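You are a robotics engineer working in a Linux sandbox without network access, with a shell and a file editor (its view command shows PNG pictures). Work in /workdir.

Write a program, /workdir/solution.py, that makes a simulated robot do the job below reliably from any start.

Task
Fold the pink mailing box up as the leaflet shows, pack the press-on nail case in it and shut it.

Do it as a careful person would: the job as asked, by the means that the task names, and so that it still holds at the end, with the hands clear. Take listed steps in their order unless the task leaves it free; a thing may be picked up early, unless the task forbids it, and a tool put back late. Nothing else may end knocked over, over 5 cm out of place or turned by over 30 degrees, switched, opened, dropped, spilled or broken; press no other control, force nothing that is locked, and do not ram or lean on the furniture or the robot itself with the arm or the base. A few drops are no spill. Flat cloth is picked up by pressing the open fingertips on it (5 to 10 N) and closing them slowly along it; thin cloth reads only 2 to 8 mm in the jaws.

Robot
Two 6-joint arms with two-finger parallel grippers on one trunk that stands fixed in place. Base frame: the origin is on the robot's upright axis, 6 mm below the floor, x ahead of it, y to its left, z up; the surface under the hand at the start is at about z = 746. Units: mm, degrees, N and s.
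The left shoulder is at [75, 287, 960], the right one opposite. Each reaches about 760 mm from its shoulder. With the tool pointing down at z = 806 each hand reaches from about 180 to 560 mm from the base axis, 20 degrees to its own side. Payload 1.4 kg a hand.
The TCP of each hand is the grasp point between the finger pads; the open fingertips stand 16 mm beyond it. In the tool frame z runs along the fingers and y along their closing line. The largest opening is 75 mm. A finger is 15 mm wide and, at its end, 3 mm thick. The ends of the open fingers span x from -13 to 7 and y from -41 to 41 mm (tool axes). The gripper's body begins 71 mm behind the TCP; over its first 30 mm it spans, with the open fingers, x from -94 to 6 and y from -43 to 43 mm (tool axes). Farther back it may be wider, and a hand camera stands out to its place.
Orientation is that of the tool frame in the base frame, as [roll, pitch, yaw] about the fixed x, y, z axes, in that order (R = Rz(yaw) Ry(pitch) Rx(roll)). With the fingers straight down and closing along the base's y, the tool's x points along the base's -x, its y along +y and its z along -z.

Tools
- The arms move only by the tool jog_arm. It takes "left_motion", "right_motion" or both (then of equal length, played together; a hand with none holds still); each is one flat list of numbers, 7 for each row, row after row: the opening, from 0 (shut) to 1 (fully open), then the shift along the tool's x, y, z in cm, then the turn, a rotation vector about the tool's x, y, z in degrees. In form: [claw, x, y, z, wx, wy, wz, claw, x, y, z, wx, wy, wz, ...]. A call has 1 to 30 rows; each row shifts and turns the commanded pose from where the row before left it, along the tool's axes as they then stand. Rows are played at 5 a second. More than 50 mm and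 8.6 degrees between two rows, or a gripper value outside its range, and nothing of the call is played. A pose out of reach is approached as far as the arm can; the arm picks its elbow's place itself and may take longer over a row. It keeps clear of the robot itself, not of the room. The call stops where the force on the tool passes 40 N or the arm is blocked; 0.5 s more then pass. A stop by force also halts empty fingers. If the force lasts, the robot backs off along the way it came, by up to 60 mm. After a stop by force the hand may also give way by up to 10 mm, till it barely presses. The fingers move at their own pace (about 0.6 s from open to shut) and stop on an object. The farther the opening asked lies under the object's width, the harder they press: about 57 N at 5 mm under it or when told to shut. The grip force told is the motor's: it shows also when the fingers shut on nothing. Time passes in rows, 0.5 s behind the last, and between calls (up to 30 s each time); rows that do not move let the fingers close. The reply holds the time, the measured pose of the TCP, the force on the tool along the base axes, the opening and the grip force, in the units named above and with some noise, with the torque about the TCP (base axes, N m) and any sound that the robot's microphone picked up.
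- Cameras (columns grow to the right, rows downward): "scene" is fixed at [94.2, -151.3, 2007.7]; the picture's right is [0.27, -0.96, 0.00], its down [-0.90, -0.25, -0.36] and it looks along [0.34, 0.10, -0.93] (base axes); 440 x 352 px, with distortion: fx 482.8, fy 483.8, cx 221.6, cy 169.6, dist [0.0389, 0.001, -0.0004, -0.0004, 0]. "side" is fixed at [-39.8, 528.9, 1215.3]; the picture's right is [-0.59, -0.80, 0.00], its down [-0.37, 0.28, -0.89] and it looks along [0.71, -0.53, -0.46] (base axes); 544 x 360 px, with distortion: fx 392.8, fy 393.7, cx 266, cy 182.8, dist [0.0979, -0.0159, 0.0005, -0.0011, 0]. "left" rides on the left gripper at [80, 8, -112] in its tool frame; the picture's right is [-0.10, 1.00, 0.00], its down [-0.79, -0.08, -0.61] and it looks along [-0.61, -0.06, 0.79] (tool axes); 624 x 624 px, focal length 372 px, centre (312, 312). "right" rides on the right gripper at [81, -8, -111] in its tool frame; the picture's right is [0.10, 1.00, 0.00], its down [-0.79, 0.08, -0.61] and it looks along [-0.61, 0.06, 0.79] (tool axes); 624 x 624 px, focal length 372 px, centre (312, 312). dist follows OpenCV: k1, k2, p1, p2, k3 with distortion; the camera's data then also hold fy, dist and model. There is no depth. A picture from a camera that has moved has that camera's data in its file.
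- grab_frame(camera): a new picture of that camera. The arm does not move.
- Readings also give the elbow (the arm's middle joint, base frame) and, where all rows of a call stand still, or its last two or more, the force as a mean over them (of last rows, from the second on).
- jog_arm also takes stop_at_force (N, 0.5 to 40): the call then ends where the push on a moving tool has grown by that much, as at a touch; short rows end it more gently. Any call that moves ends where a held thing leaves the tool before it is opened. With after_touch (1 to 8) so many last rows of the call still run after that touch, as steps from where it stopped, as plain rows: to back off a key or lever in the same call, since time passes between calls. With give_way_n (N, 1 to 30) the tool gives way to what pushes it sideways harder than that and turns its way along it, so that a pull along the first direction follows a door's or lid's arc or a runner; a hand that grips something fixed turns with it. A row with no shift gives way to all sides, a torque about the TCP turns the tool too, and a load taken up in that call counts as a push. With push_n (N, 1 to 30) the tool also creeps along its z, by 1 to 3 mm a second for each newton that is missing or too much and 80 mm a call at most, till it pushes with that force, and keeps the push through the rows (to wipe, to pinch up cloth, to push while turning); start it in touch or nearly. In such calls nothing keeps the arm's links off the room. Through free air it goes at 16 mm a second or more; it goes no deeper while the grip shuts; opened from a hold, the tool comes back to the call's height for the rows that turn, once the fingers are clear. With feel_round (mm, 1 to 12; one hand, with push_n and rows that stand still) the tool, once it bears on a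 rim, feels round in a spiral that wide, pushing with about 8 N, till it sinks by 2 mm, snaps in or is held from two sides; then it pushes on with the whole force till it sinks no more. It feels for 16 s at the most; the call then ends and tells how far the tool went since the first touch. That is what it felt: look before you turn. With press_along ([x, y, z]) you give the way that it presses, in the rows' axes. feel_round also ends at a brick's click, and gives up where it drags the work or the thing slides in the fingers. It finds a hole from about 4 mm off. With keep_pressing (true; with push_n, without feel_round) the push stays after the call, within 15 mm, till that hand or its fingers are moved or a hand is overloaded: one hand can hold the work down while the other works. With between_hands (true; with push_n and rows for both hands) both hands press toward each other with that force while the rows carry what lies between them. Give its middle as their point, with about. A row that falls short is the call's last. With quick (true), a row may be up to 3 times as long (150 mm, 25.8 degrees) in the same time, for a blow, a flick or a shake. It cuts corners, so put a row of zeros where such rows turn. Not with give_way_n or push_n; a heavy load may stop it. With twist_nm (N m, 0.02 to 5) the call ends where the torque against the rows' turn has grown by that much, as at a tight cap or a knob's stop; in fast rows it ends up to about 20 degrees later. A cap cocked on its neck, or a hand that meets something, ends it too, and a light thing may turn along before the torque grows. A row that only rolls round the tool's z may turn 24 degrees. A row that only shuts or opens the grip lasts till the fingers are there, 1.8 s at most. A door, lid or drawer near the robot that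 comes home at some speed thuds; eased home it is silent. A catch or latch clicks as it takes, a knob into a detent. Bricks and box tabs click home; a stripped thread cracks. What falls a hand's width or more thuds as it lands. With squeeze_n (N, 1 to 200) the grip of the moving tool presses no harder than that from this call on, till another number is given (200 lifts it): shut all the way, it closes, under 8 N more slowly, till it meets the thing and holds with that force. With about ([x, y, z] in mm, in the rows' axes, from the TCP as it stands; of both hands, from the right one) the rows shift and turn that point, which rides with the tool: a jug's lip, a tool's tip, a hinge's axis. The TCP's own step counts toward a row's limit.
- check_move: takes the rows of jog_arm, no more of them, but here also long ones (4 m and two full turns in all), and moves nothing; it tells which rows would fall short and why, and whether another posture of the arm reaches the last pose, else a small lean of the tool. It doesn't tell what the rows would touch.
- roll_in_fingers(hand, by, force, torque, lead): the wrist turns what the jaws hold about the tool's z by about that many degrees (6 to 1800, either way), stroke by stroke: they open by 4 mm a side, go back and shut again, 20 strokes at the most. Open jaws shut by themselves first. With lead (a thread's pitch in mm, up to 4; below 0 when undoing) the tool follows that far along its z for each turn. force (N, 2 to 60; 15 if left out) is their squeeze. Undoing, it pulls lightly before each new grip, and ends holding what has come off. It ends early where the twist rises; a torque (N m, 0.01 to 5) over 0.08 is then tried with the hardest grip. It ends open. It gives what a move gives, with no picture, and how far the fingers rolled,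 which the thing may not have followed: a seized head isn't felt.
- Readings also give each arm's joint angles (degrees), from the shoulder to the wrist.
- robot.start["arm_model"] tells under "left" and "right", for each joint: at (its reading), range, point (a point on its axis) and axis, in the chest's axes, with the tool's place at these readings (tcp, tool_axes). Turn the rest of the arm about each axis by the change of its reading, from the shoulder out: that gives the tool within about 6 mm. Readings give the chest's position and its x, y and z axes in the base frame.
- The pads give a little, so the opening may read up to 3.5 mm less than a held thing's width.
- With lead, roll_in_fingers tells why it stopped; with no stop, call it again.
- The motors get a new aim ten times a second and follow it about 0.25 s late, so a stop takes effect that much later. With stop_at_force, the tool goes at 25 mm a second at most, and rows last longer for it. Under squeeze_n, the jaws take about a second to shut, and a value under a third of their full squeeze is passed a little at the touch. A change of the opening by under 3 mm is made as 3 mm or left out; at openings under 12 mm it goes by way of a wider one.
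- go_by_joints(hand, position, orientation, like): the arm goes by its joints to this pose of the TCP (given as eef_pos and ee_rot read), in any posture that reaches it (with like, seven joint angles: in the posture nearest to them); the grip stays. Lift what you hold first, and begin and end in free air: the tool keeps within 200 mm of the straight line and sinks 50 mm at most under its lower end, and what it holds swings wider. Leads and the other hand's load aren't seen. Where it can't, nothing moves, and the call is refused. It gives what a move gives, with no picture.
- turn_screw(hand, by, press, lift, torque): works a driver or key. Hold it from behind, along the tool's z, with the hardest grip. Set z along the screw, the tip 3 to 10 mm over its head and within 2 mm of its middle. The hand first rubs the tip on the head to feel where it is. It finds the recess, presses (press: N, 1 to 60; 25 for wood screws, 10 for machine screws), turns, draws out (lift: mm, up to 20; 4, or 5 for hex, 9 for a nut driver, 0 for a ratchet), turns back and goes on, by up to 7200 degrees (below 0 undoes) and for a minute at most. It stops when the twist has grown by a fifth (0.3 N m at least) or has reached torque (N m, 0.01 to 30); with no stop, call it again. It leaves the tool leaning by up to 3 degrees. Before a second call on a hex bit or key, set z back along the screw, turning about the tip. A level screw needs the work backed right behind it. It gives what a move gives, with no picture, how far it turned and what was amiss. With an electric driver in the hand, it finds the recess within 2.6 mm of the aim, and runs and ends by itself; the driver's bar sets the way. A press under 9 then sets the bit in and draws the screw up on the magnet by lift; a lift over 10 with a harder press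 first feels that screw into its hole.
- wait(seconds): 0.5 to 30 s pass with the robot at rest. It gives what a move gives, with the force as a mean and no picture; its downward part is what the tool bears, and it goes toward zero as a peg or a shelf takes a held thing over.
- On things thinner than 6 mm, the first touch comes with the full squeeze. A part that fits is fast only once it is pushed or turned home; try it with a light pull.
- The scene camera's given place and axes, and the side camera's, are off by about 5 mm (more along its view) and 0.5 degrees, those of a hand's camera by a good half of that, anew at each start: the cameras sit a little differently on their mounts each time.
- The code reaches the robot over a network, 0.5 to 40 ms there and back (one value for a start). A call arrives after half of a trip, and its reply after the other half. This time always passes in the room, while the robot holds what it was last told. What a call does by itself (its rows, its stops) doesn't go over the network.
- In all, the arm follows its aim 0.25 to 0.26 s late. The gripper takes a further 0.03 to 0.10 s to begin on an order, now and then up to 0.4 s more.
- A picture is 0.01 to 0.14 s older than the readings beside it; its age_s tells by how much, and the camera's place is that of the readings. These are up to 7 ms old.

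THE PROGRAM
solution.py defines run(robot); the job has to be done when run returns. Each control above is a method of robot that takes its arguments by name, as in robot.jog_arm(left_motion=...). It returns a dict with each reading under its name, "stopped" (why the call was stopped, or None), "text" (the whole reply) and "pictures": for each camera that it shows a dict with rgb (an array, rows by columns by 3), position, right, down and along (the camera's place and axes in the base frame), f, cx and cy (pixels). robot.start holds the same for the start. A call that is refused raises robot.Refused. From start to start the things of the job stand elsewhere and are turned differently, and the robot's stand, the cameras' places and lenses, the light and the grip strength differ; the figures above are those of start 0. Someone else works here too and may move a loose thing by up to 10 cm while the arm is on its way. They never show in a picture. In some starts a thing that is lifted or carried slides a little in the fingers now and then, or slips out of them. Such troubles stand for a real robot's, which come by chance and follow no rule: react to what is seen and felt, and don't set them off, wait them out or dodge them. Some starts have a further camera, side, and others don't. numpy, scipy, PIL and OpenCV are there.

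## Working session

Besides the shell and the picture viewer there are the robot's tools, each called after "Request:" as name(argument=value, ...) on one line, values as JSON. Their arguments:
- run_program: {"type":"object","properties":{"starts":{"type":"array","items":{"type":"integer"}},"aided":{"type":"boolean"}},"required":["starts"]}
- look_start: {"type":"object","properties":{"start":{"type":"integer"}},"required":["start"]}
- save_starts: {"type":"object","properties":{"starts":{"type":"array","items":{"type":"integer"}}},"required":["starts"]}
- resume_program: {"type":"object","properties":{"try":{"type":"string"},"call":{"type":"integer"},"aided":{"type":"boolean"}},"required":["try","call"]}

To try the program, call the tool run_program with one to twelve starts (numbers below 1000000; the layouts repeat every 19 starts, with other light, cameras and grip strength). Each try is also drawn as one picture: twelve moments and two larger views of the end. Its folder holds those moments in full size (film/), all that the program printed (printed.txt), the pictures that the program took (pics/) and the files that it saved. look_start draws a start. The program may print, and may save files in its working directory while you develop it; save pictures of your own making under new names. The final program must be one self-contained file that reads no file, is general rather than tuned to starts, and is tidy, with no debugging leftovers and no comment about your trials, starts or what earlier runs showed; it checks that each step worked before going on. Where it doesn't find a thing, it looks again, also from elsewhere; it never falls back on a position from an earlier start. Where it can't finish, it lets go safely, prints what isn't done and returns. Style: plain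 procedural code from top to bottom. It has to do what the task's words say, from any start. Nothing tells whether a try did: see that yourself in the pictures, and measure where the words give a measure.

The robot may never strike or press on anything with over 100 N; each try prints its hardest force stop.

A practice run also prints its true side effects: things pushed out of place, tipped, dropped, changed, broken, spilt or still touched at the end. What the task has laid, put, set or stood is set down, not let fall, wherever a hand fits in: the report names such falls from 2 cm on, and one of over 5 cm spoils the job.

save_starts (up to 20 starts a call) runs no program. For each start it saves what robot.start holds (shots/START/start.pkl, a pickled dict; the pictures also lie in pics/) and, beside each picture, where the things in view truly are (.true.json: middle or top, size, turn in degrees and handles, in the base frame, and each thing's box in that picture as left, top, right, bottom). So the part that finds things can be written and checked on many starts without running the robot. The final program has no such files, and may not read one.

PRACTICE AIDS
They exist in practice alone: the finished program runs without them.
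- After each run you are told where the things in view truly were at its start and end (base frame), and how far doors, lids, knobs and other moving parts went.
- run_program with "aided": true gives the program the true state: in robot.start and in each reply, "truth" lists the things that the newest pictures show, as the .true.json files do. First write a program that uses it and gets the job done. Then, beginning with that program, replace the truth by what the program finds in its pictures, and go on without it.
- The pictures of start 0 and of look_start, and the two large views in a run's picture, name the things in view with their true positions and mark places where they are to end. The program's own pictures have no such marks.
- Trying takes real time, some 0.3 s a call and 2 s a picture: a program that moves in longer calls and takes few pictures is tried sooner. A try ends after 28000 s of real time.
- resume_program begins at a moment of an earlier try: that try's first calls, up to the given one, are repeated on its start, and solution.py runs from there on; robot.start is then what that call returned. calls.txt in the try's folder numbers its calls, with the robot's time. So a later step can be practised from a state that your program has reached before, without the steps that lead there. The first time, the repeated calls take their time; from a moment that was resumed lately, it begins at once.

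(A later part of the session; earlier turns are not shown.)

```bash
cd /workdir; ls; wc -l src/*.py; cat src/g_case.py
```

```text
__pycache__
ak.py
bodyfit.py
build.sh
cal1.py
cal2.py
caps.pkl
col.py
colfit.py
colfit2.py
dev.py
dv.sh
ed.py
ex.py
exp_ears.py
final.py
final.sh
fing.py
fr.py
fr2.py
fw.sh
geo.py
kin.py
lg.py
lg2.py
lg3.py
lg4.py
lg5.py
lg6.py
lg7.py
lib.py
main.py
main_old.py
mont.py
oth.pkl
othfit.py
pics
pl2.py
plan.py
rect.py
rl.py
runs
scan.py
sh.py
shots
solution.py
sq.sh
src
start0
steps.py
t1.py
t10.py
t11.py
t12.py
t13.py
t14.py
t15.py
t16.py
t17.py
t18.py
t19.py
t2.py
t20.py
t21.py
t22.py
t3.py
t4.py
t5.py
t6.py
t7.py
t8.py
t9.py
tmp
top.py
trk.py
v.py
v2.py
whole.py
  227 src/a_base.py
  324 src/b_see.py
  101 src/c_find.py
  192 src/d_move.py
   83 src/e_shift.py
  365 src/f_fold.py
  122 src/g_case.py
  169 src/h_lid.py
   86 src/z_run.py
 1669 total


# ---------------------------------------------------------------- the case

GRIP = vec(0, 0, 8)  # where the fingertips go, in the case's frame


def note_case(case):
    """Keep the case's pose, and leave it out of the looks at the box."""
    p = seen_from_box(case, ZERO)[0]
    S.case, S.packed = case, abs(p[0]) < 45 and abs(p[1]) < 45 and S.angle['front'] > 80
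    origin, axes = frame_of(case)
    S.cargo = [] if S.packed else [origin + block((-.5, .5), (-.5, .5), (0, 1)) * (CASE + 4) @ axes.T]


def locate_case():
    for cam in pictures_of_table():
        case = find_case(cam, *WORKSPACE)
        if case is not None:
            return note_case(case)
    raise Balked('the case is nowhere to be seen')


def hover_over_case(hand, p, R, opening):
    """Go to a pose in the case's frame, till a look from there shows the case where it is expected."""
    park(OTHER[hand])
    for move in (travel, go, go, go):
        move(hand, *seen_from_box(S.case, p, R), opening)
        case = find_case(picture(hand), S.case[:2], 190)
        need(case is not None, 'the case is not where it was')
        case[2] = S.case[2] + wrap(case[2] - S.case[2], 180)
        shift = case - S.case
        note_case(case)
        print('  case', hand[0], '%.2f' % S.dev.score, shift, S.dev.case_error())  #dev
        if norm(shift) < 15:
            return
        need(posture(hand, *seen_from_box(case, p, R))[1] > 0, 'the case has moved out of reach')
    raise Balked('the case does not keep still')


def grip_ways():
    return [(hand, R, abs(fan) / 8 + abs(a) / 2, [(GRIP, R), (GRIP + 55 * UP, R)]) for hand in HANDS
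            for fan in range(-40, 41, 10) for a in (0, 6, -6) for flip in (1, -1) for R in [lean(90, a, fan, flip)]]


def shift_case(keep_clear, reach):
    """Slide the case away from these points, and if asked into reach.  False if it lies well as it is."""
    spots = frame_of(S.case)[0] + block(range(-200, 201, 10), range(-200, 201, 10), [0])
    offsets = np.abs((keep_clear - spots[:, None]) @ rz(S.case[2]))[..., :2] - CASE[:2] / 2
    lack = (25 - offsets.max(-1).min(-1)).clip(0)
    for normal, offset in S.edges:
        lack += (min(offset + 80, S.case[:2] @ normal) - spots[:, :2] @ normal).clip(0)
    if reach:
        lack += (5 - rate(grip_ways(), spots, rz(S.case[2])).max(0)).clip(0)
    if lack[len(spots) // 2] < 4:
        return False
    spot = spots[(10 * cv2.blur(lack.reshape(41, 41), (5, 5)).ravel() + norm(spots[:, :2] - S.case[:2])).argmin()]

    def stations():
        return np.linspace(S.case, [*spot[:2], S.case[2]], int(norm(spot[:2] - S.case[:2]) / 12) + 2)

    p = (CASE[2] - 2) * UP
    ways = [(hand, R, a / 8, [(p, R)]) for hand in HANDS for out in range(0, 360, 15)
            for a in (0, 20, 32, 42, 50) for flip in (1, -1) for R in [lean(out, a, 0, flip)]]
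    hand, R, count = longest_way(ways, stations())
    print('  shift case', S.case, spot, hand, count, R[:, 2])  #dev
    need(count > 1, 'the case is out of reach')
    hover_over_case(hand, p + 45 * UP, R, 75)
    poses = [seen_from_box(station, p, R) for station in stations()[:count]]
    path(hand, opening=0, wait=3)
    path(hand, poses[0][0] + 4 * UP, poses[0][1], mm=8)
    path(hand, *poses[0], force=-4 * UP, rows=4)
    for pose in poses + 2 * poses[-1:]:
        path(hand, *pose, force=-4 * UP, rows=1)
    path(hand, rows=2, wait=1)
    go(hand, poses[-1][0] + 50 * UP)
    locate_case()
    return True


def clear_the_table():
    """Get the case out of the way of the blank and of the hands that fold it."""
    locate_case()
    start = S.x[BOX][[0, 1, 3]]
    start[2] = HOME[2] + wrap(start[2] - HOME[2])
    blank = SAMPLES[::8, 1:4] * [1, 1, 0] - MIDDLE
    middles = np.linspace(start + rz(start[2]) @ MIDDLE, HOME + rz(HOME[2]) @ MIDDLE, 12)
    swept = [frame_of(pose)[0] + blank @ rz(pose[2]).T for pose in middles]
    hands = frame_of(HOME)[0] + block((-110, -60, -10), (-180, -230), [0]) @ rz(HOME[2]).T
    return not all(shift_case(np.concatenate(swept + [hands]), False) for _ in range(2))


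def pack_case():
    """Take the case across its width and set it down in the middle of the box."""
    locate_case()
    if S.packed:
        return True
    card = place(frames(S.angle, *box()), SAMPLES[::5, 0].astype(int), SAMPLES[::5, 1:4] * [1, 1, 0])
    need(not all(shift_case(card, True) for _ in range(3)), 'the case cannot be brought into reach')
    ways, (o, B) = grip_ways(), box()
    inside = np.array([rate(ways, o, B @ rz(turn)) for turn in (0, 180)])
    best = np.minimum(rate(ways, *frame_of(S.case)), inside.max(0) + 3).argmax()
    hand, R = ways[best][:2]
    grip = GRIP + R @ [0, 0, 6] * [1, 1, 0]
    hover_over_case(hand, grip + 32 * UP, R, 75)
    p, turn = seen_from_box(S.case, grip)[0], rz(180 * inside[:, best].argmax())
    path(hand, *seen_from_box(S.case, grip + 24 * UP, R))
    path(hand, p, mm=10, wait=1)
    go(hand, opening=0, wait=5, squeeze=20)
    need(abs(width(hand) - CASE[1]) < 6, 'the case is not in the fingers')
    S.cargo, S.carrier, goal = [], hand, turn @ grip + [0, 6, CARD]
    path(hand, p + 58 * UP, mm=20)
    path(hand, goal + 55 * UP, turn @ R, mm=25)
    path(hand, goal, mm=10)
    go(hand, goal, force=-3 * UP, rows=2, wait=1)
    need(at(hand)[2] < goal[2] + 10, 'the case does not go down into the box')
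    S.carrier = None
    path(hand, opening=72, rows=2, wait=3)
    go(hand, goal + 70 * UP, mm=20)
    loosen(3, 1)
    locate_case()
    return S.packed
```

```bash
cd /workdir; cat src/c_find.py; cat src/z_run.py
```

```text
# ---------------------------------------------------------------- searching the table

WORKSPACE = vec(480, 30), 480  # middle and half width of the part of the table that the hands get to
HOME = vec(410, 50, 15)  # x, y and yaw of the box at which both hands reach all its parts
CASE = vec(112, 54, 22)
NO_EDGES = (vec(1, 0), 0), (vec(-1, 0), -700)


def top_view(cam, height, middle, half, mm):
    """A level grid (columns along x, rows along y) with its colours and where it is in view."""
    steps = np.arange(-half, half + .1, mm)
    P = np.stack(np.meshgrid(middle[0] + steps, middle[1] + steps, box()[0][2] + height), -1)[:, :, 0]
    uv = project(cam, P)
    seen = ((uv > 2) & (uv < vec(*cam['rgb'].shape[1::-1]) - 2)).all(-1) & (norm(P[..., :2]) < 860)
    seen &= sample(covered(cam, hand_hulls(LEFT) + hand_hulls(RIGHT), 3), uv) == 0
    return P, sample(log_colours(cam), uv), seen


def panel_hulls(F):
    return [place(F, k, np.array([(*corner, CARD / 2) for corner in PANELS[name][3]])) for k, name in enumerate(NAMES)]


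def find_box(cam):
    """Lay the card's silhouette, as it is folded now, on the pink in a picture taken from afar."""
    P, colours, seen = top_view(cam, 0, *WORKSPACE, 4)
    if seen.sum() < 1000:
        return False
    pink = colours @ PINK - np.percentile(log_colours(cam) @ PINK, 70)
    card = np.float32((np.interp(pink, (0, .2, .55, .75), (0, 1, 1, 0)) - .5) * seen)
    sight, found = box()[0] - cam['position'], []
    turns = np.arange(-180, 180, 2) if S.angle['front'] < 45 else np.arange(-70, 71, 2)
    for yaw, guess in itertools.product(S.x[BOX][3] + turns, S.guesses):
        shape = np.zeros((151, 151), np.float32)
        for hull in panel_hulls(frames({**S.angle, **guess}, ZERO, rz(yaw))):
            flat = (hull - hull[:, 2:] * sight / sight[2])[:, :2]
            cv2.fillPoly(shape, [np.rint(2 * flat + 600).astype(np.int32)], 1, shift=3)
        _, match, _, (u, v) = cv2.minMaxLoc(cv2.filter2D(card, -1, shape, borderType=cv2.BORDER_CONSTANT))
        found.append((match, match / shape.sum(), *P[v, u, :2], yaw))
    _, score, x, y, yaw = max(found)
    S.dev.score = score  #dev
    if score < .1:
        return False
    S.x[BOX] = x, y, S.x[BOX][2], yaw
    loosen(15, 3)
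    return True


def find_case(cam, middle, half, floor=0):
    """Middle and heading of the case: a band of nails, far pinker than the pale card beside it."""
    P, colours, seen = top_view(cam, floor + 13, middle, half, 2)
    layers, size = np.dstack([(colours @ PINK).clip(-.3, 1.2), colours @ WARM, seen]), len(P)

    def best_at(yaw):
        turn = cv2.getRotationMatrix2D((size // 2, size // 2), float(yaw), 1)
        pink, warm, shown = cv2.split(cv2.blur(cv2.warpAffine(layers, turn, (size, size)), (15, 7)))

        def part(layer, x, y):
            return np.roll(layer, (-y // 2, -x // 2), (0, 1))

        band = {x: (part(pink, x, 2) + part(pink, x, 10)) / 2 + part(shown, x, 6) - 1 for x in (-32, 0, 32)}
        contrasts = [band[x] - part(pink, x, y) for x in band for y in (-14, 26)]
        contrasts += [band[x] - part(pink, 2 * x, 6) for x in (-32, 32)]
        contrasts += [(part(warm, x, -36) - part(warm, x, -16) + .2).clip(None, .6) for x in (-36, 36)]
        _, score, _, uv = cv2.minMaxLoc(np.minimum(2 * np.min(contrasts, 0), .3) + np.mean(contrasts, 0))
        return (score, *(P[0, 0, :2] + 2 * cv2.invertAffineTransform(turn) @ [*uv, 1]), yaw)

    rough = max(map(best_at, range(0, 360, 10)))[-1]
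    score, *pose = max(map(best_at, range(rough - 6, rough + 7)))
    S.dev.score = score  #dev
    return vec(*pose) if score > .6 else None


def find_edges(cam):
    """The table's front edge and the foot of what stands behind the card, as (inward normal, offset)."""
    P, colours, seen = top_view(cam, 0, HOME[:2], 420, 4)
    card = panel_hulls(frames(S.angle, *box()))
    corners = np.concatenate(card)[:, :2]
    seen &= sample(covered(cam, card, 7), project(cam, P)) == 0
    seen &= cv2.erode(colours[..., 0], np.ones((5, 5))) > np.median(colours[seen][:, 0]) - .7
    seen &= P[..., 0] > PLATE_X + 68
    slopes = np.stack(np.gradient(np.dstack([colours @ WARM, colours @ PINK, colours.mean(-1)]), axis=(1, 0)), -1)[seen]
    slopes = slopes / np.maximum(norm(slopes), .08)[..., None]

    def sharpest(headings, strength, inside):
        found = []
        for heading in headings:
            normal = vec(cos(heading), sin(heading))
            start = (inside @ normal).min() + 20
            row = ((start - P[seen][:, :2] @ normal) / 4).astype(int).clip(0, 90)
            sums = np.array([np.convolve(np.bincount(row, s, 91)[1:-1], (-1, -1, 0, 1, 2, 1, 0, -1, -1), 'same')
                             for s in (slopes @ normal).T])
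            step = strength(sums.T)
            found.append((step.max(), heading, start - 4 * step.argmax() - 6))
        _, heading, offset = max(found)
        return heading, (vec(cos(heading), sin(heading)), offset)

    heading, back = sharpest(range(115, 246), lambda sums: sums[:, 0], corners)
    nearest = HOME[:2] + back[0] * (400 + back[1] - HOME[:2] @ back[0])
    return sharpest(range(heading - 202, heading - 157), norm, np.r_[corners, [nearest]])[1], back


# ---------------------------------------------------------------- the job

def set_up(robot):
    S.robot, S.reply = robot, robot.start
    S.x = np.r_[ARM_MEAN, ARM_MEAN, HOME[:2], 740, HOME[2]]
    S.cov = np.diag(np.r_[ARM_SPREAD, ARM_SPREAD, 0, 0, 8, 0] ** 2)
    S.angle, S.guesses, S.looks = dict.fromkeys(NAMES[1:], 0.), [{}], dict.fromkeys(HANDS, 0)
    S.shifts, S.opening = {hand: [] for hand in HANDS}, dict.fromkeys(HANDS, 75)
    S.aim, S.last, S.q, S.heading, S.force, S.strain = {}, {}, {}, {}, {}, {}
    S.edges, S.height, S.cargo, S.carrier, S.packed, S.clicked = NO_EDGES, OVER_TRAY, [], None, False, False
    reset_aims()
    drop_moves()


def let_go():
    """Ease off, open the fingers and take both hands away."""
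    S.queue = []
    for hand in sorted(HANDS, key=lambda hand: norm(S.force[hand])) * 2:
        try:
            if S.carrier == hand and width(hand) > 20:
                go(hand, at(hand) * [1, 1, 0] + GRIP, mm=10)
            S.carrier = None if S.carrier == hand else S.carrier
            if at(hand)[2] < 70:
                go(hand, at(hand), opening=min(75, width(hand) + 25), rows=4, wait=2, squeeze=30)
            park(hand)
        except Balked as trouble:
            print('While letting go:', trouble)


def attempt(title, place, step, *args):
    """Do a step with the box at its place.  If it fails, let go, find the box again and do it anew."""
    S.doubts = [{}]
    for count in range(6):
        try:
            if count and step is not locate_box:
                S.guesses = S.guesses if S.guesses[0] else S.doubts
                need(locate_box(), 'the box is nowhere to be seen')
            if place:
                bring_box(*place)
            need(step(*args), 'it does not look done')
            return
        except Balked as trouble:
            print(f'Trouble with {title}: {trouble}')
            S.dev.state('  trouble')  #dev
            S.dev.troubles += 1  #dev
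            if S.dev.troubles > S.dev.patience: raise SystemError('stop')  #dev
            let_go()
    raise Balked(title)


def steps():
    """Title, place (pose, points that bear load, points that need room), function and its arguments."""
    tray = HOME, [(-86, 0), (-30, -95)]
    inner = HOME, [(-15, -125)]
    return [('finding the blank', None, locate_box),
            ('the left hand\'s survey', None, survey, LEFT),
            ('the right hand\'s survey', None, survey, RIGHT),
            ('making room', None, clear_the_table),
            ('the left hand\'s survey', tray, survey, LEFT),
            ('the right hand\'s survey', tray, survey, RIGHT),
            ('the left side', tray, fold, 'sideL', 77, 163),
            ('the right side', tray, fold, 'sideR', 77, 163),
            ('the back ears', tray, fold_ears, 1),
            ('the front ears', tray, fold_ears, -1),
            ('the inner wall\'s crease', inner, fold, 'inner', 28, 110),
            ('the front wall', tray, fold_front),
            ('the left wing', LID_PLACE, fold, 'wingL', 88, 178),
            ('the right wing', LID_PLACE, fold, 'wingR', 88, 178),
            ('the lid\'s flap', LID_PLACE, fold, 'flap', 45, 115),
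            ('packing the case', LID_PLACE, pack_case),
            ('raising the lid', LID_PLACE, raise_lid),
            ('shutting the lid', None, shut_lid)]


def run(robot):
    set_up(robot)
    remaining = steps()
    try:
        while remaining:
            attempt(*remaining[0])
            remaining.pop(0)
        let_go()
    except Balked:
        print('Not done:', ', '.join(step[0] for step in remaining))
```

```bash
cd /workdir; cat src/a_base.py; cat src/d_move.py
```

```text
"""Fold the pink mailing box, pack the press-on nail case in it and shut the lid.

Units are mm, degrees and N.  The box frame has its origin under the middle of the
box's base, x toward the right side, y toward the lid and z up.
"""
import itertools
import re
from types import SimpleNamespace

import cv2
import numpy as np
from scipy.spatial.transform import Rotation

S = SimpleNamespace()  # all that is known about the robot and the work
LEFT, RIGHT = HANDS = ('left', 'right')
OTHER = {LEFT: RIGHT, RIGHT: LEFT}


class Balked(Exception):
    """A step could not be carried through."""


def need(condition, trouble):
    if not condition:
        raise Balked(trouble)


# ---------------------------------------------------------------- geometry

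def vec(*values):
    return np.array(values, float)


def sin(a):
    return np.sin(np.radians(a))


def cos(a):
    return np.cos(np.radians(a))


def atan2(y, x):
    return np.degrees(np.arctan2(y, x))


def wrap(a, period=360):
    return (a + period / 2) % period - period / 2


def norm(v):
    return np.linalg.norm(v, axis=-1)


def rx(a):
    return np.array([[1, 0, 0], [0, cos(a), -sin(a)], [0, sin(a), cos(a)]])


def ry(a):
    return np.array([[cos(a), 0, sin(a)], [0, 1, 0], [-sin(a), 0, cos(a)]])


def rz(a):
    return np.array([[cos(a), -sin(a), 0], [sin(a), cos(a), 0], [0, 0, 1]])


def rotation(turn):
    return Rotation.from_rotvec(np.radians(turn)).as_matrix()


def turn_of(R):
    return np.degrees(Rotation.from_matrix(R).as_rotvec())


def block(xs, ys, zs):
    return np.array([(x, y, z) for x in xs for y in ys for z in zs], float)


UP = vec(0, 0, 1)
ZERO = vec(0, 0, 0)
TIP = vec(0, 0, 16)  # between the fingertips, in the tool frame
DOWN = np.diag([-1., 1, -1])


def lean(out, a, fan=0, flip=1):
    """Tool closing along heading out, its body leant by a against out and by fan across it."""
    return rz(out) @ ry(-a) @ rx(fan) @ rz(90 * flip) @ DOWN


def stick(yaw, tilt=21):
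    """Tool tilted toward its camera; at 21 degrees the tapered fingers stand upright."""
    return rz(yaw) @ ry(tilt) @ rz(180) @ DOWN


# ---------------------------------------------------------------- the arms

SIDE = {LEFT: 1, RIGHT: -1}
LOW = vec(-148, -88, 2, -88, 2, -118)
HIGH = vec(173, 118, 175, 88, 178, 118)
PARKED = vec(0, 0, 95, 80, 90, 0)
STIFFNESS = vec(80, 80, 80, 10, 10, 10)  # N m a radian
STICTION = vec(.27, .85, .7, .55, .38, .42)  # degrees by which a joint trails its aim
MOST_STRAIN = vec(2.5, 3, 3, 8, 8, 3)  # degrees by which a joint may be aimed beyond its goal for an unknown load
FLANGE = np.array([[0, 0, 1], [0, 1, 0], [-1, 0, 0.]])
WRIST = vec(-44, 0, -166.3)
HAND_CORNERS = np.array([TIP, [92, 0, -128], [-90, 0, -80], [-45, 60, -90], [-45, -60, -90], WRIST])
CORNER_RADII = vec(6, 24, 6, 6, 6, 34)
PLATE_X, PLATE_Z = 162, 862  # front and top of the plate that bears the arms


def chain(hand, q):
    """TCP, tool axes, and a point and an axis for each joint."""
    s = SIDE[hand]
    A = rz(-s * q[0])
    p1 = vec(60, 300 * s, 960)
    p2 = p1 + A @ [20, 0, 0]
    p3 = p2 + A @ ry(q[1]) @ [0, 0, 264]
    p4 = p3 + A @ ry(q[1] + q[2] - 90) @ [245, 0, 60]
    B = A @ ry(q[1] + q[2] + q[3] - 90)
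    p5 = p4 + B @ [74, 0, 0]
    R = B @ rz(s * (q[4] - 90)) @ rx(-s * q[5]) @ FLANGE
    axes = [[0, 0, -s], A[:, 1], A[:, 1], A[:, 1], s * B[:, 2], -s * R[:, 2]]
    return p5 - R @ WRIST, R, np.array([p1, p2, p3, p4, p5, p5]), np.array(axes)


def solve(hand, p, R):
    """Joint readings that truly bring the TCP to (p, R), and the margin (below 0: out of reach)."""
    s = SIDE[hand]
    error = S.x[ARM[hand]]
    W = p + R @ (WRIST - error[TOOL]) - error[MOUNT] - [60, 300 * s, 960]
    swing = atan2(W[..., 1], W[..., 0])
    M = R @ FLANGE.T
    c, n = cos(swing)[..., None], sin(swing)[..., None]
    M0, M1 = c * M[..., 0, :] + n * M[..., 1, :], c * M[..., 1, :] - n * M[..., 0, :]
    pitch = atan2(-M[..., 2, 0], M0[..., 0])
    yaw = np.degrees(np.arcsin(np.clip(M1[..., 0], -1, 1)))
    roll = atan2(-M1[..., 2], M1[..., 1])
    r, z = np.hypot(W[..., 0], W[..., 1]) - 20 - 74 * cos(pitch), W[..., 2] + 74 * sin(pitch)
    span, upper, fore = np.hypot(r, z), 264, 252.24
    elbow = np.degrees(np.arccos(np.clip((span ** 2 - upper ** 2 - fore ** 2) / (2 * upper * fore), -1, 1)))
    lift = atan2(r, z) - atan2(fore * sin(elbow), upper + fore * cos(elbow))
    q = np.stack([-s * swing, lift, elbow + 13.76, pitch - lift - elbow + 76.24, s * yaw + 90, -s * roll], -1)
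    q = q - error[OFFSET] - sag(q) @ error[SAG]
    gap = off_plate(p[..., None, :] + HAND_CORNERS @ np.swapaxes(R, -1, -2), CORNER_RADII) - 12
    return q, np.minimum(np.minimum(q - LOW, HIGH - q).min(-1), np.minimum((upper + fore - span) / 2, gap / 3))


def off_plate(middles, radii):
    return (middles[..., 0] - PLATE_X + .6 * (middles[..., 2] - PLATE_Z).clip(0) - radii).min(-1)


def sag(q):
    """How far the hand's weight bends each of the three pitching joints, up to a factor each."""
    wrist = 130 * sin(q[..., 1] + q[..., 2] + q[..., 3])
    elbow = wrist + 252 * sin(q[..., 1] + q[..., 2] - 13.76)
    levers = np.stack([(elbow + 264 * sin(q[..., 1])) / 300, elbow / 300, wrist / 100], -1)
    return np.eye(6, 3, -1) * levers[..., None, :]


def balls(hand, q, opening):
    """Middles and radii of balls that stand for the hand, its camera, the wrist and the forearm."""
    p, R, (_, _, elbow, bend, wrist, _), axes = chain(hand, q)
    on_hand = [(-44, 0, -95, 28), (*WRIST, 34), (92, 0, -128, 24), (45, 0, -125, 10)]
    for y in (1, -1):
        on_hand += [(0, y * opening / 2, 8, 6), (-18, y * (opening / 2 + 4), -25, 10),
                    (-5, y * 48, -68, 8), (-48, y * 48, -62, 8), (-88, y * 48, -68, 12)]
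    on_hand, out = np.array(on_hand), 70 * SIDE[hand] * axes[4]
    on_arm = [wrist + out, (wrist + bend) / 2 + out, bend, (2 * bend + elbow) / 3]
    return np.r_[p + on_hand[:, :3] @ R.T, on_arm], np.r_[on_hand[:, 3], 34, 30, 51, 35]


def clearance(a, b):
    return (norm(a[0][:, None] - b[0]) - a[1][:, None] - b[1]).min()


def true_pose(hand, q):
    error = S.x[ARM[hand]]
    p, R = chain(hand, q + error[OFFSET] + sag(q) @ error[SAG])[:2]
    return p + R @ error[TOOL] + error[MOUNT], R


def read_pose(hand):
    R = Rotation.from_euler('xyz', S.reply[hand + '_ee_rot'], degrees=True).as_matrix()
    return vec(*S.reply[hand + '_eef_pos']), R


def joints(hand):
    return np.delete(vec(*S.reply[hand + '_joint angles']), 2)


def width(hand):
    return S.reply[hand + '_gripper_width']


# ---------------------------------------------------------------- the estimate
# One Kalman filter (S.x, S.cov) holds the errors of both arms and the pose of the box.

OFFSET, MOUNT, TOOL, CAMERA, SAG = slice(0, 6), slice(6, 9), slice(9, 12), slice(12, 15), slice(15, 18)
ARM = {LEFT: slice(0, 18), RIGHT: slice(18, 36)}
BOX = slice(36, 40)  # x, y, z, yaw
ARM_MEAN = np.r_[np.zeros(15), .5, .3, .8]
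ARM_SPREAD = np.r_[1, 1, 1, 2.2, 2.5, 2.5, [4.5] * 3, [2] * 3, [.35] * 3, [.3] * 3]


def box():
    return S.x[BOX][:3].copy(), rz(S.x[BOX][3])


def loosen(mm, deg):
    """The box may have slid by about this much."""
    S.cov[BOX, BOX] += np.diag(vec(mm, mm, 0, deg) ** 2)


def apparent_motion(hand):
    """How the box seems to shift and turn in a hand's camera: per entry of S.x, and by chance."""
    q = joints(hand)
    p, R, points, axes = chain(hand, q)
    o = box()[0]

    def about(axes, points):
        return np.r_[np.radians(np.cross(axes, o - points)).T, axes.T]

    by_joints, by_camera, by_shift = about(axes, points), about(R.T, p + R @ TIP), np.eye(6, 3)
    G = np.zeros((6, len(S.x)))
    G[:, ARM[hand]] = -np.c_[by_joints, by_shift, by_shift @ R, by_camera, by_joints @ sag(q)]
    G[:, BOX] = np.eye(6)[:, [0, 1, 2, 5]]
    chance = np.c_[.8 * by_shift, .25 * by_camera]
    return G, chance @ chance.T


# ---------------------------------------------------------------- moving
# Moves are queued as joint positions.  S.q is where the joints are meant to come to rest; the aim
# that is sent lies beyond it, by the joints' stiction and by their give under the wanted force.

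def drop_moves():
    for hand in HANDS:
        S.q[hand], S.heading[hand], S.force[hand], S.strain[hand] = joints(hand), 0, ZERO, 0
        S.last[hand], S.queue = (S.q[hand], S.opening[hand]), []


def reset_aims():
    """Make each arm's aim its present pose, so that the next rows start from a known one."""
    for hand in HANDS:
        S.aim[hand] = read_pose(hand)
        try:
            S.reply = S.robot.go_by_joints(hand=hand, position=S.reply[hand + '_eef_pos'],
                                           orientation=S.reply[hand + '_ee_rot'], like=S.reply[hand + '_joint angles'])
        except S.robot.Refused:
            pass


def between(a, b, point, count):
    """Poses from a to b along which a point of the tool goes straight."""
    start, end, turn = a[0] + a[1] @ point, b[0] + b[1] @ point, turn_of(a[1].T @ b[1])
    turned = [(t, a[1] @ rotation(turn * t)) for t in np.arange(1, count + 1) / count]
    return [(start + (end - start) * t - R @ point, R) for t, R in turned]


def rows_needed(a, b, point, mm, deg):
    return int(max(norm(b[0] - a[0] + (b[1] - a[1]) @ point) / mm, norm(turn_of(a[1].T @ b[1])) / deg)) + 1


def play(hand, squeeze=None):
    """Send the queued rows.  Card that springs from the fingers ends a call, but not the move."""
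    queued, S.queue = S.queue, []
    options = {'squeeze_n': squeeze} if squeeze else {}
    while queued:
        rows, sent = [], []
        while queued and len(rows) < 30:
            (p0, R0), pose = S.aim[hand], chain(hand, queued[0][0])[:2]
            count = rows_needed(S.aim[hand], pose, ZERO, 48, 8.3)
            S.aim[hand] = p, R = between(S.aim[hand], pose, ZERO, count)[0]
            rows.append([np.clip(queued[0][1] / 75, 0, 1), *(R0.T @ (p - p0) / 10), *turn_of(R0.T @ R)])
            sent.append(queued)
            queued = queued[count == 1:]
        S.reply = S.robot.jog_arm(**{hand + '_motion': np.ravel(rows).tolist()}, **options)
        S.clicked = S.clicked or 'click' in str(S.reply.get('heard'))
        trouble = S.reply['stopped'] or ''.join(S.reply[key] for key in S.reply if 'out of reach' in key)
        if trouble:
            reset_aims()
            sprung = re.search(r'row (\d+).*left the tool', trouble)
            print('  stop', S.robot.n, trouble)  #dev
            if not sprung or S.carrier:
                drop_moves()
                raise Balked(f'{hand} hand, {trouble}')
            S.queue = [S.last[OTHER[hand]]]
            play(OTHER[hand])
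            queued = sent[int(sprung[1]) - 1]


def queue(hand, q, force=ZERO, point=TIP, strain=0):
    p, R, points, axes = chain(hand, q)
    S.heading[hand] = np.clip(S.heading[hand] + (q - S.q[hand]) / .15, -1, 1)
    S.q[hand], S.force[hand], S.strain[hand] = q, force, strain
    give = np.degrees(np.cross(axes, (p + R @ point - points) / 1000) @ force / STIFFNESS)
    S.last[hand] = (q + STICTION * S.heading[hand] + give + strain).clip(LOW, HIGH), S.opening[hand]
    S.queue.append(S.last[hand])


def path(hand, p=None, R=None, opening=None, force=ZERO, point=TIP, mm=30, deg=7, rows=None, wait=0, strain=0):
    """Queue a straight move of a point of the tool; p, R and force are in the box frame."""
    (o, B), start, still = box(), true_pose(hand, S.q[hand]), p is None and R is None
    R = start[1] if R is None else B @ R
    end = (start[0] + start[1] @ point if p is None else o + B @ p) - R @ point, R
    if opening is not None:
        S.opening[hand] = opening
    poses = between(start, end, point, rows or rows_needed(start, end, point, mm, deg))
    force_before, strain_before = S.force[hand], S.strain[hand]
    for i, pose in enumerate(poses + poses[-1:] * wait):
        q = S.q[hand] if still else solve(hand, *pose)[0].clip(LOW, HIGH)
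        if solve(hand, *pose)[1] < 0 and i == len(poses) - 1: print('  unreachable', S.robot.n, hand[0], '%.0f' % solve(hand, *pose)[1])  #dev
        t = min(1, (i + 1) / len(poses))
        queue(hand, q, (1 - t) * force_before + t * B @ force, point, (1 - t) * strain_before + t * strain)


def go(hand, *args, squeeze=None, **options):
    path(hand, *args, **options)
    return play(hand, squeeze)


def at(hand, point=TIP):
    """Where a point of the tool is now, in the box frame."""
    (o, B), (p, R) = box(), true_pose(hand, joints(hand))
    return B.T @ (p + R @ point - o)


def land(hand, p, force, point=TIP):
    """Come down gently on a surface and then press on it."""
    path(hand, p + 2 * UP, point=point, mm=12, wait=2)
    path(hand, p - UP, force=force / 7, point=point, rows=3)
    go(hand, p - UP, force=force, point=point, rows=3)


def steer(hand, p, R, point=TIP):
    """A short move against springy card: each joint's strain grows with what it fell short last time."""
    strain = S.strain[hand] + .7 * (S.q[hand] - joints(hand))
    go(hand, p, R, point=point, rows=3, strain=strain.clip(-MOST_STRAIN, MOST_STRAIN))


def swing(*stations):
    """Joint positions, row by row, from the first station through the others."""
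    return [q for a, b in zip(stations, stations[1:]) for q in np.linspace(a, b, int(np.abs(b - a).max() / 6) + 2)[1:]]


def column(hand, q):
    """Joint positions from q straight up to the travelling height."""
    steps = [q]
    while len(steps) < 14:
        p, R = true_pose(hand, steps[-1])
        if (p + R @ TIP - box()[0])[2] > S.height:
            break
        q, margin = solve(hand, p + 25 * UP, R)
        steps.append(q if margin > 2 else steps[-1] - [0, 4, 0, 0, 0, 0])
    return steps


def room(hand, q):
    """The least gap between this arm and the other one, their plate or what leans back behind the card."""
    other, (normal, offset) = OTHER[hand], S.edges[1]
    middles, radii = arm = balls(hand, q, S.opening[hand])
    behind = middles[:, :2] @ normal - offset + .35 * (middles[:, 2] - box()[0][2]) - radii
    return min(clearance(arm, balls(other, joints(other), width(other))), off_plate(*arm) + 8, behind.min())


def posture(hand, p, R, point=TIP):
    o, B = box()
    return solve(hand, o + B @ (p - R @ point), B @ R)


def travel(hand, p, R, opening, point=TIP):
    """Go over the top to a pose in the box frame, by a detour to the side if the other arm is in the way."""
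    up, down = column(hand, S.q[hand]), column(hand, posture(hand, p, R, point)[0].clip(LOW, HIGH))[::-1]
    for q in up[1:]:
        queue(hand, q)
    S.opening[hand] = opening
    routes = [swing(up[-1], up[-1] - aside, down[0] - aside, down[0]) for aside in np.outer((0, 10, 20), np.eye(6)[0])]
    for q in max(routes, key=lambda route: min(25, *(room(hand, q) for q in route))) + swing(*down):
        queue(hand, q)
    play(hand, 30)


def hover(hand, p, R, opening, point=TIP):
    """Go to a pose over the box and check from there where the box is."""
    travel(hand, p, R, opening, point)
    need(look(hand), 'the box is not where it was')
    if norm(at(hand, point) - p) > 12:
        go(hand, p, R, point=point)
        need(look(hand), 'the box is not where it was')


def park(hand):
    if np.abs(S.q[hand] - PARKED).max() > 3:
        for q in swing(*column(hand, S.q[hand]), PARKED):
            queue(hand, q)
        play(hand)


def rate(ways, o, B):
    """How well each way (hand, choice, cost, fingertip poses) is reached with its frame at (o, B)."""
    scores = []
    for hand, _, cost, poses in ways:
        P, Rs = np.array([p - R @ TIP for p, R in poses]), np.array([R for _, R in poses])
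        margin = solve(hand, o[..., None, :] + P @ np.swapaxes(B, -1, -2), B[..., None, :, :] @ Rs)[1].min(-1)
        scores.append(np.minimum(margin, 12) + margin / 20 + 3 * np.minimum(margin - 3, 0) - cost)
    return np.array(scores)


def best_way(ways):
    """The hand and choice that are best for reach and leave room to the other arm."""
    tight = [min(15, *(room(hand, posture(hand, *pose)[0]) for pose in poses)) - 15 for hand, _, _, poses in ways]
    scores = rate(ways, *box()) + np.array(tight) / 2
    if scores.max() < 7: print('  low score %.0f (%.0f)' % (scores.max(), tight[scores.argmax()]))  #dev
    return ways[scores.argmax()][:2]


def lone_way(ways):
    """The best way for a job of one hand; the other one is put aside."""
    hand = ways[rate(ways, *box()).argmax()][0]
    park(OTHER[hand])
    return best_way([way for way in ways if way[0] == hand])
```

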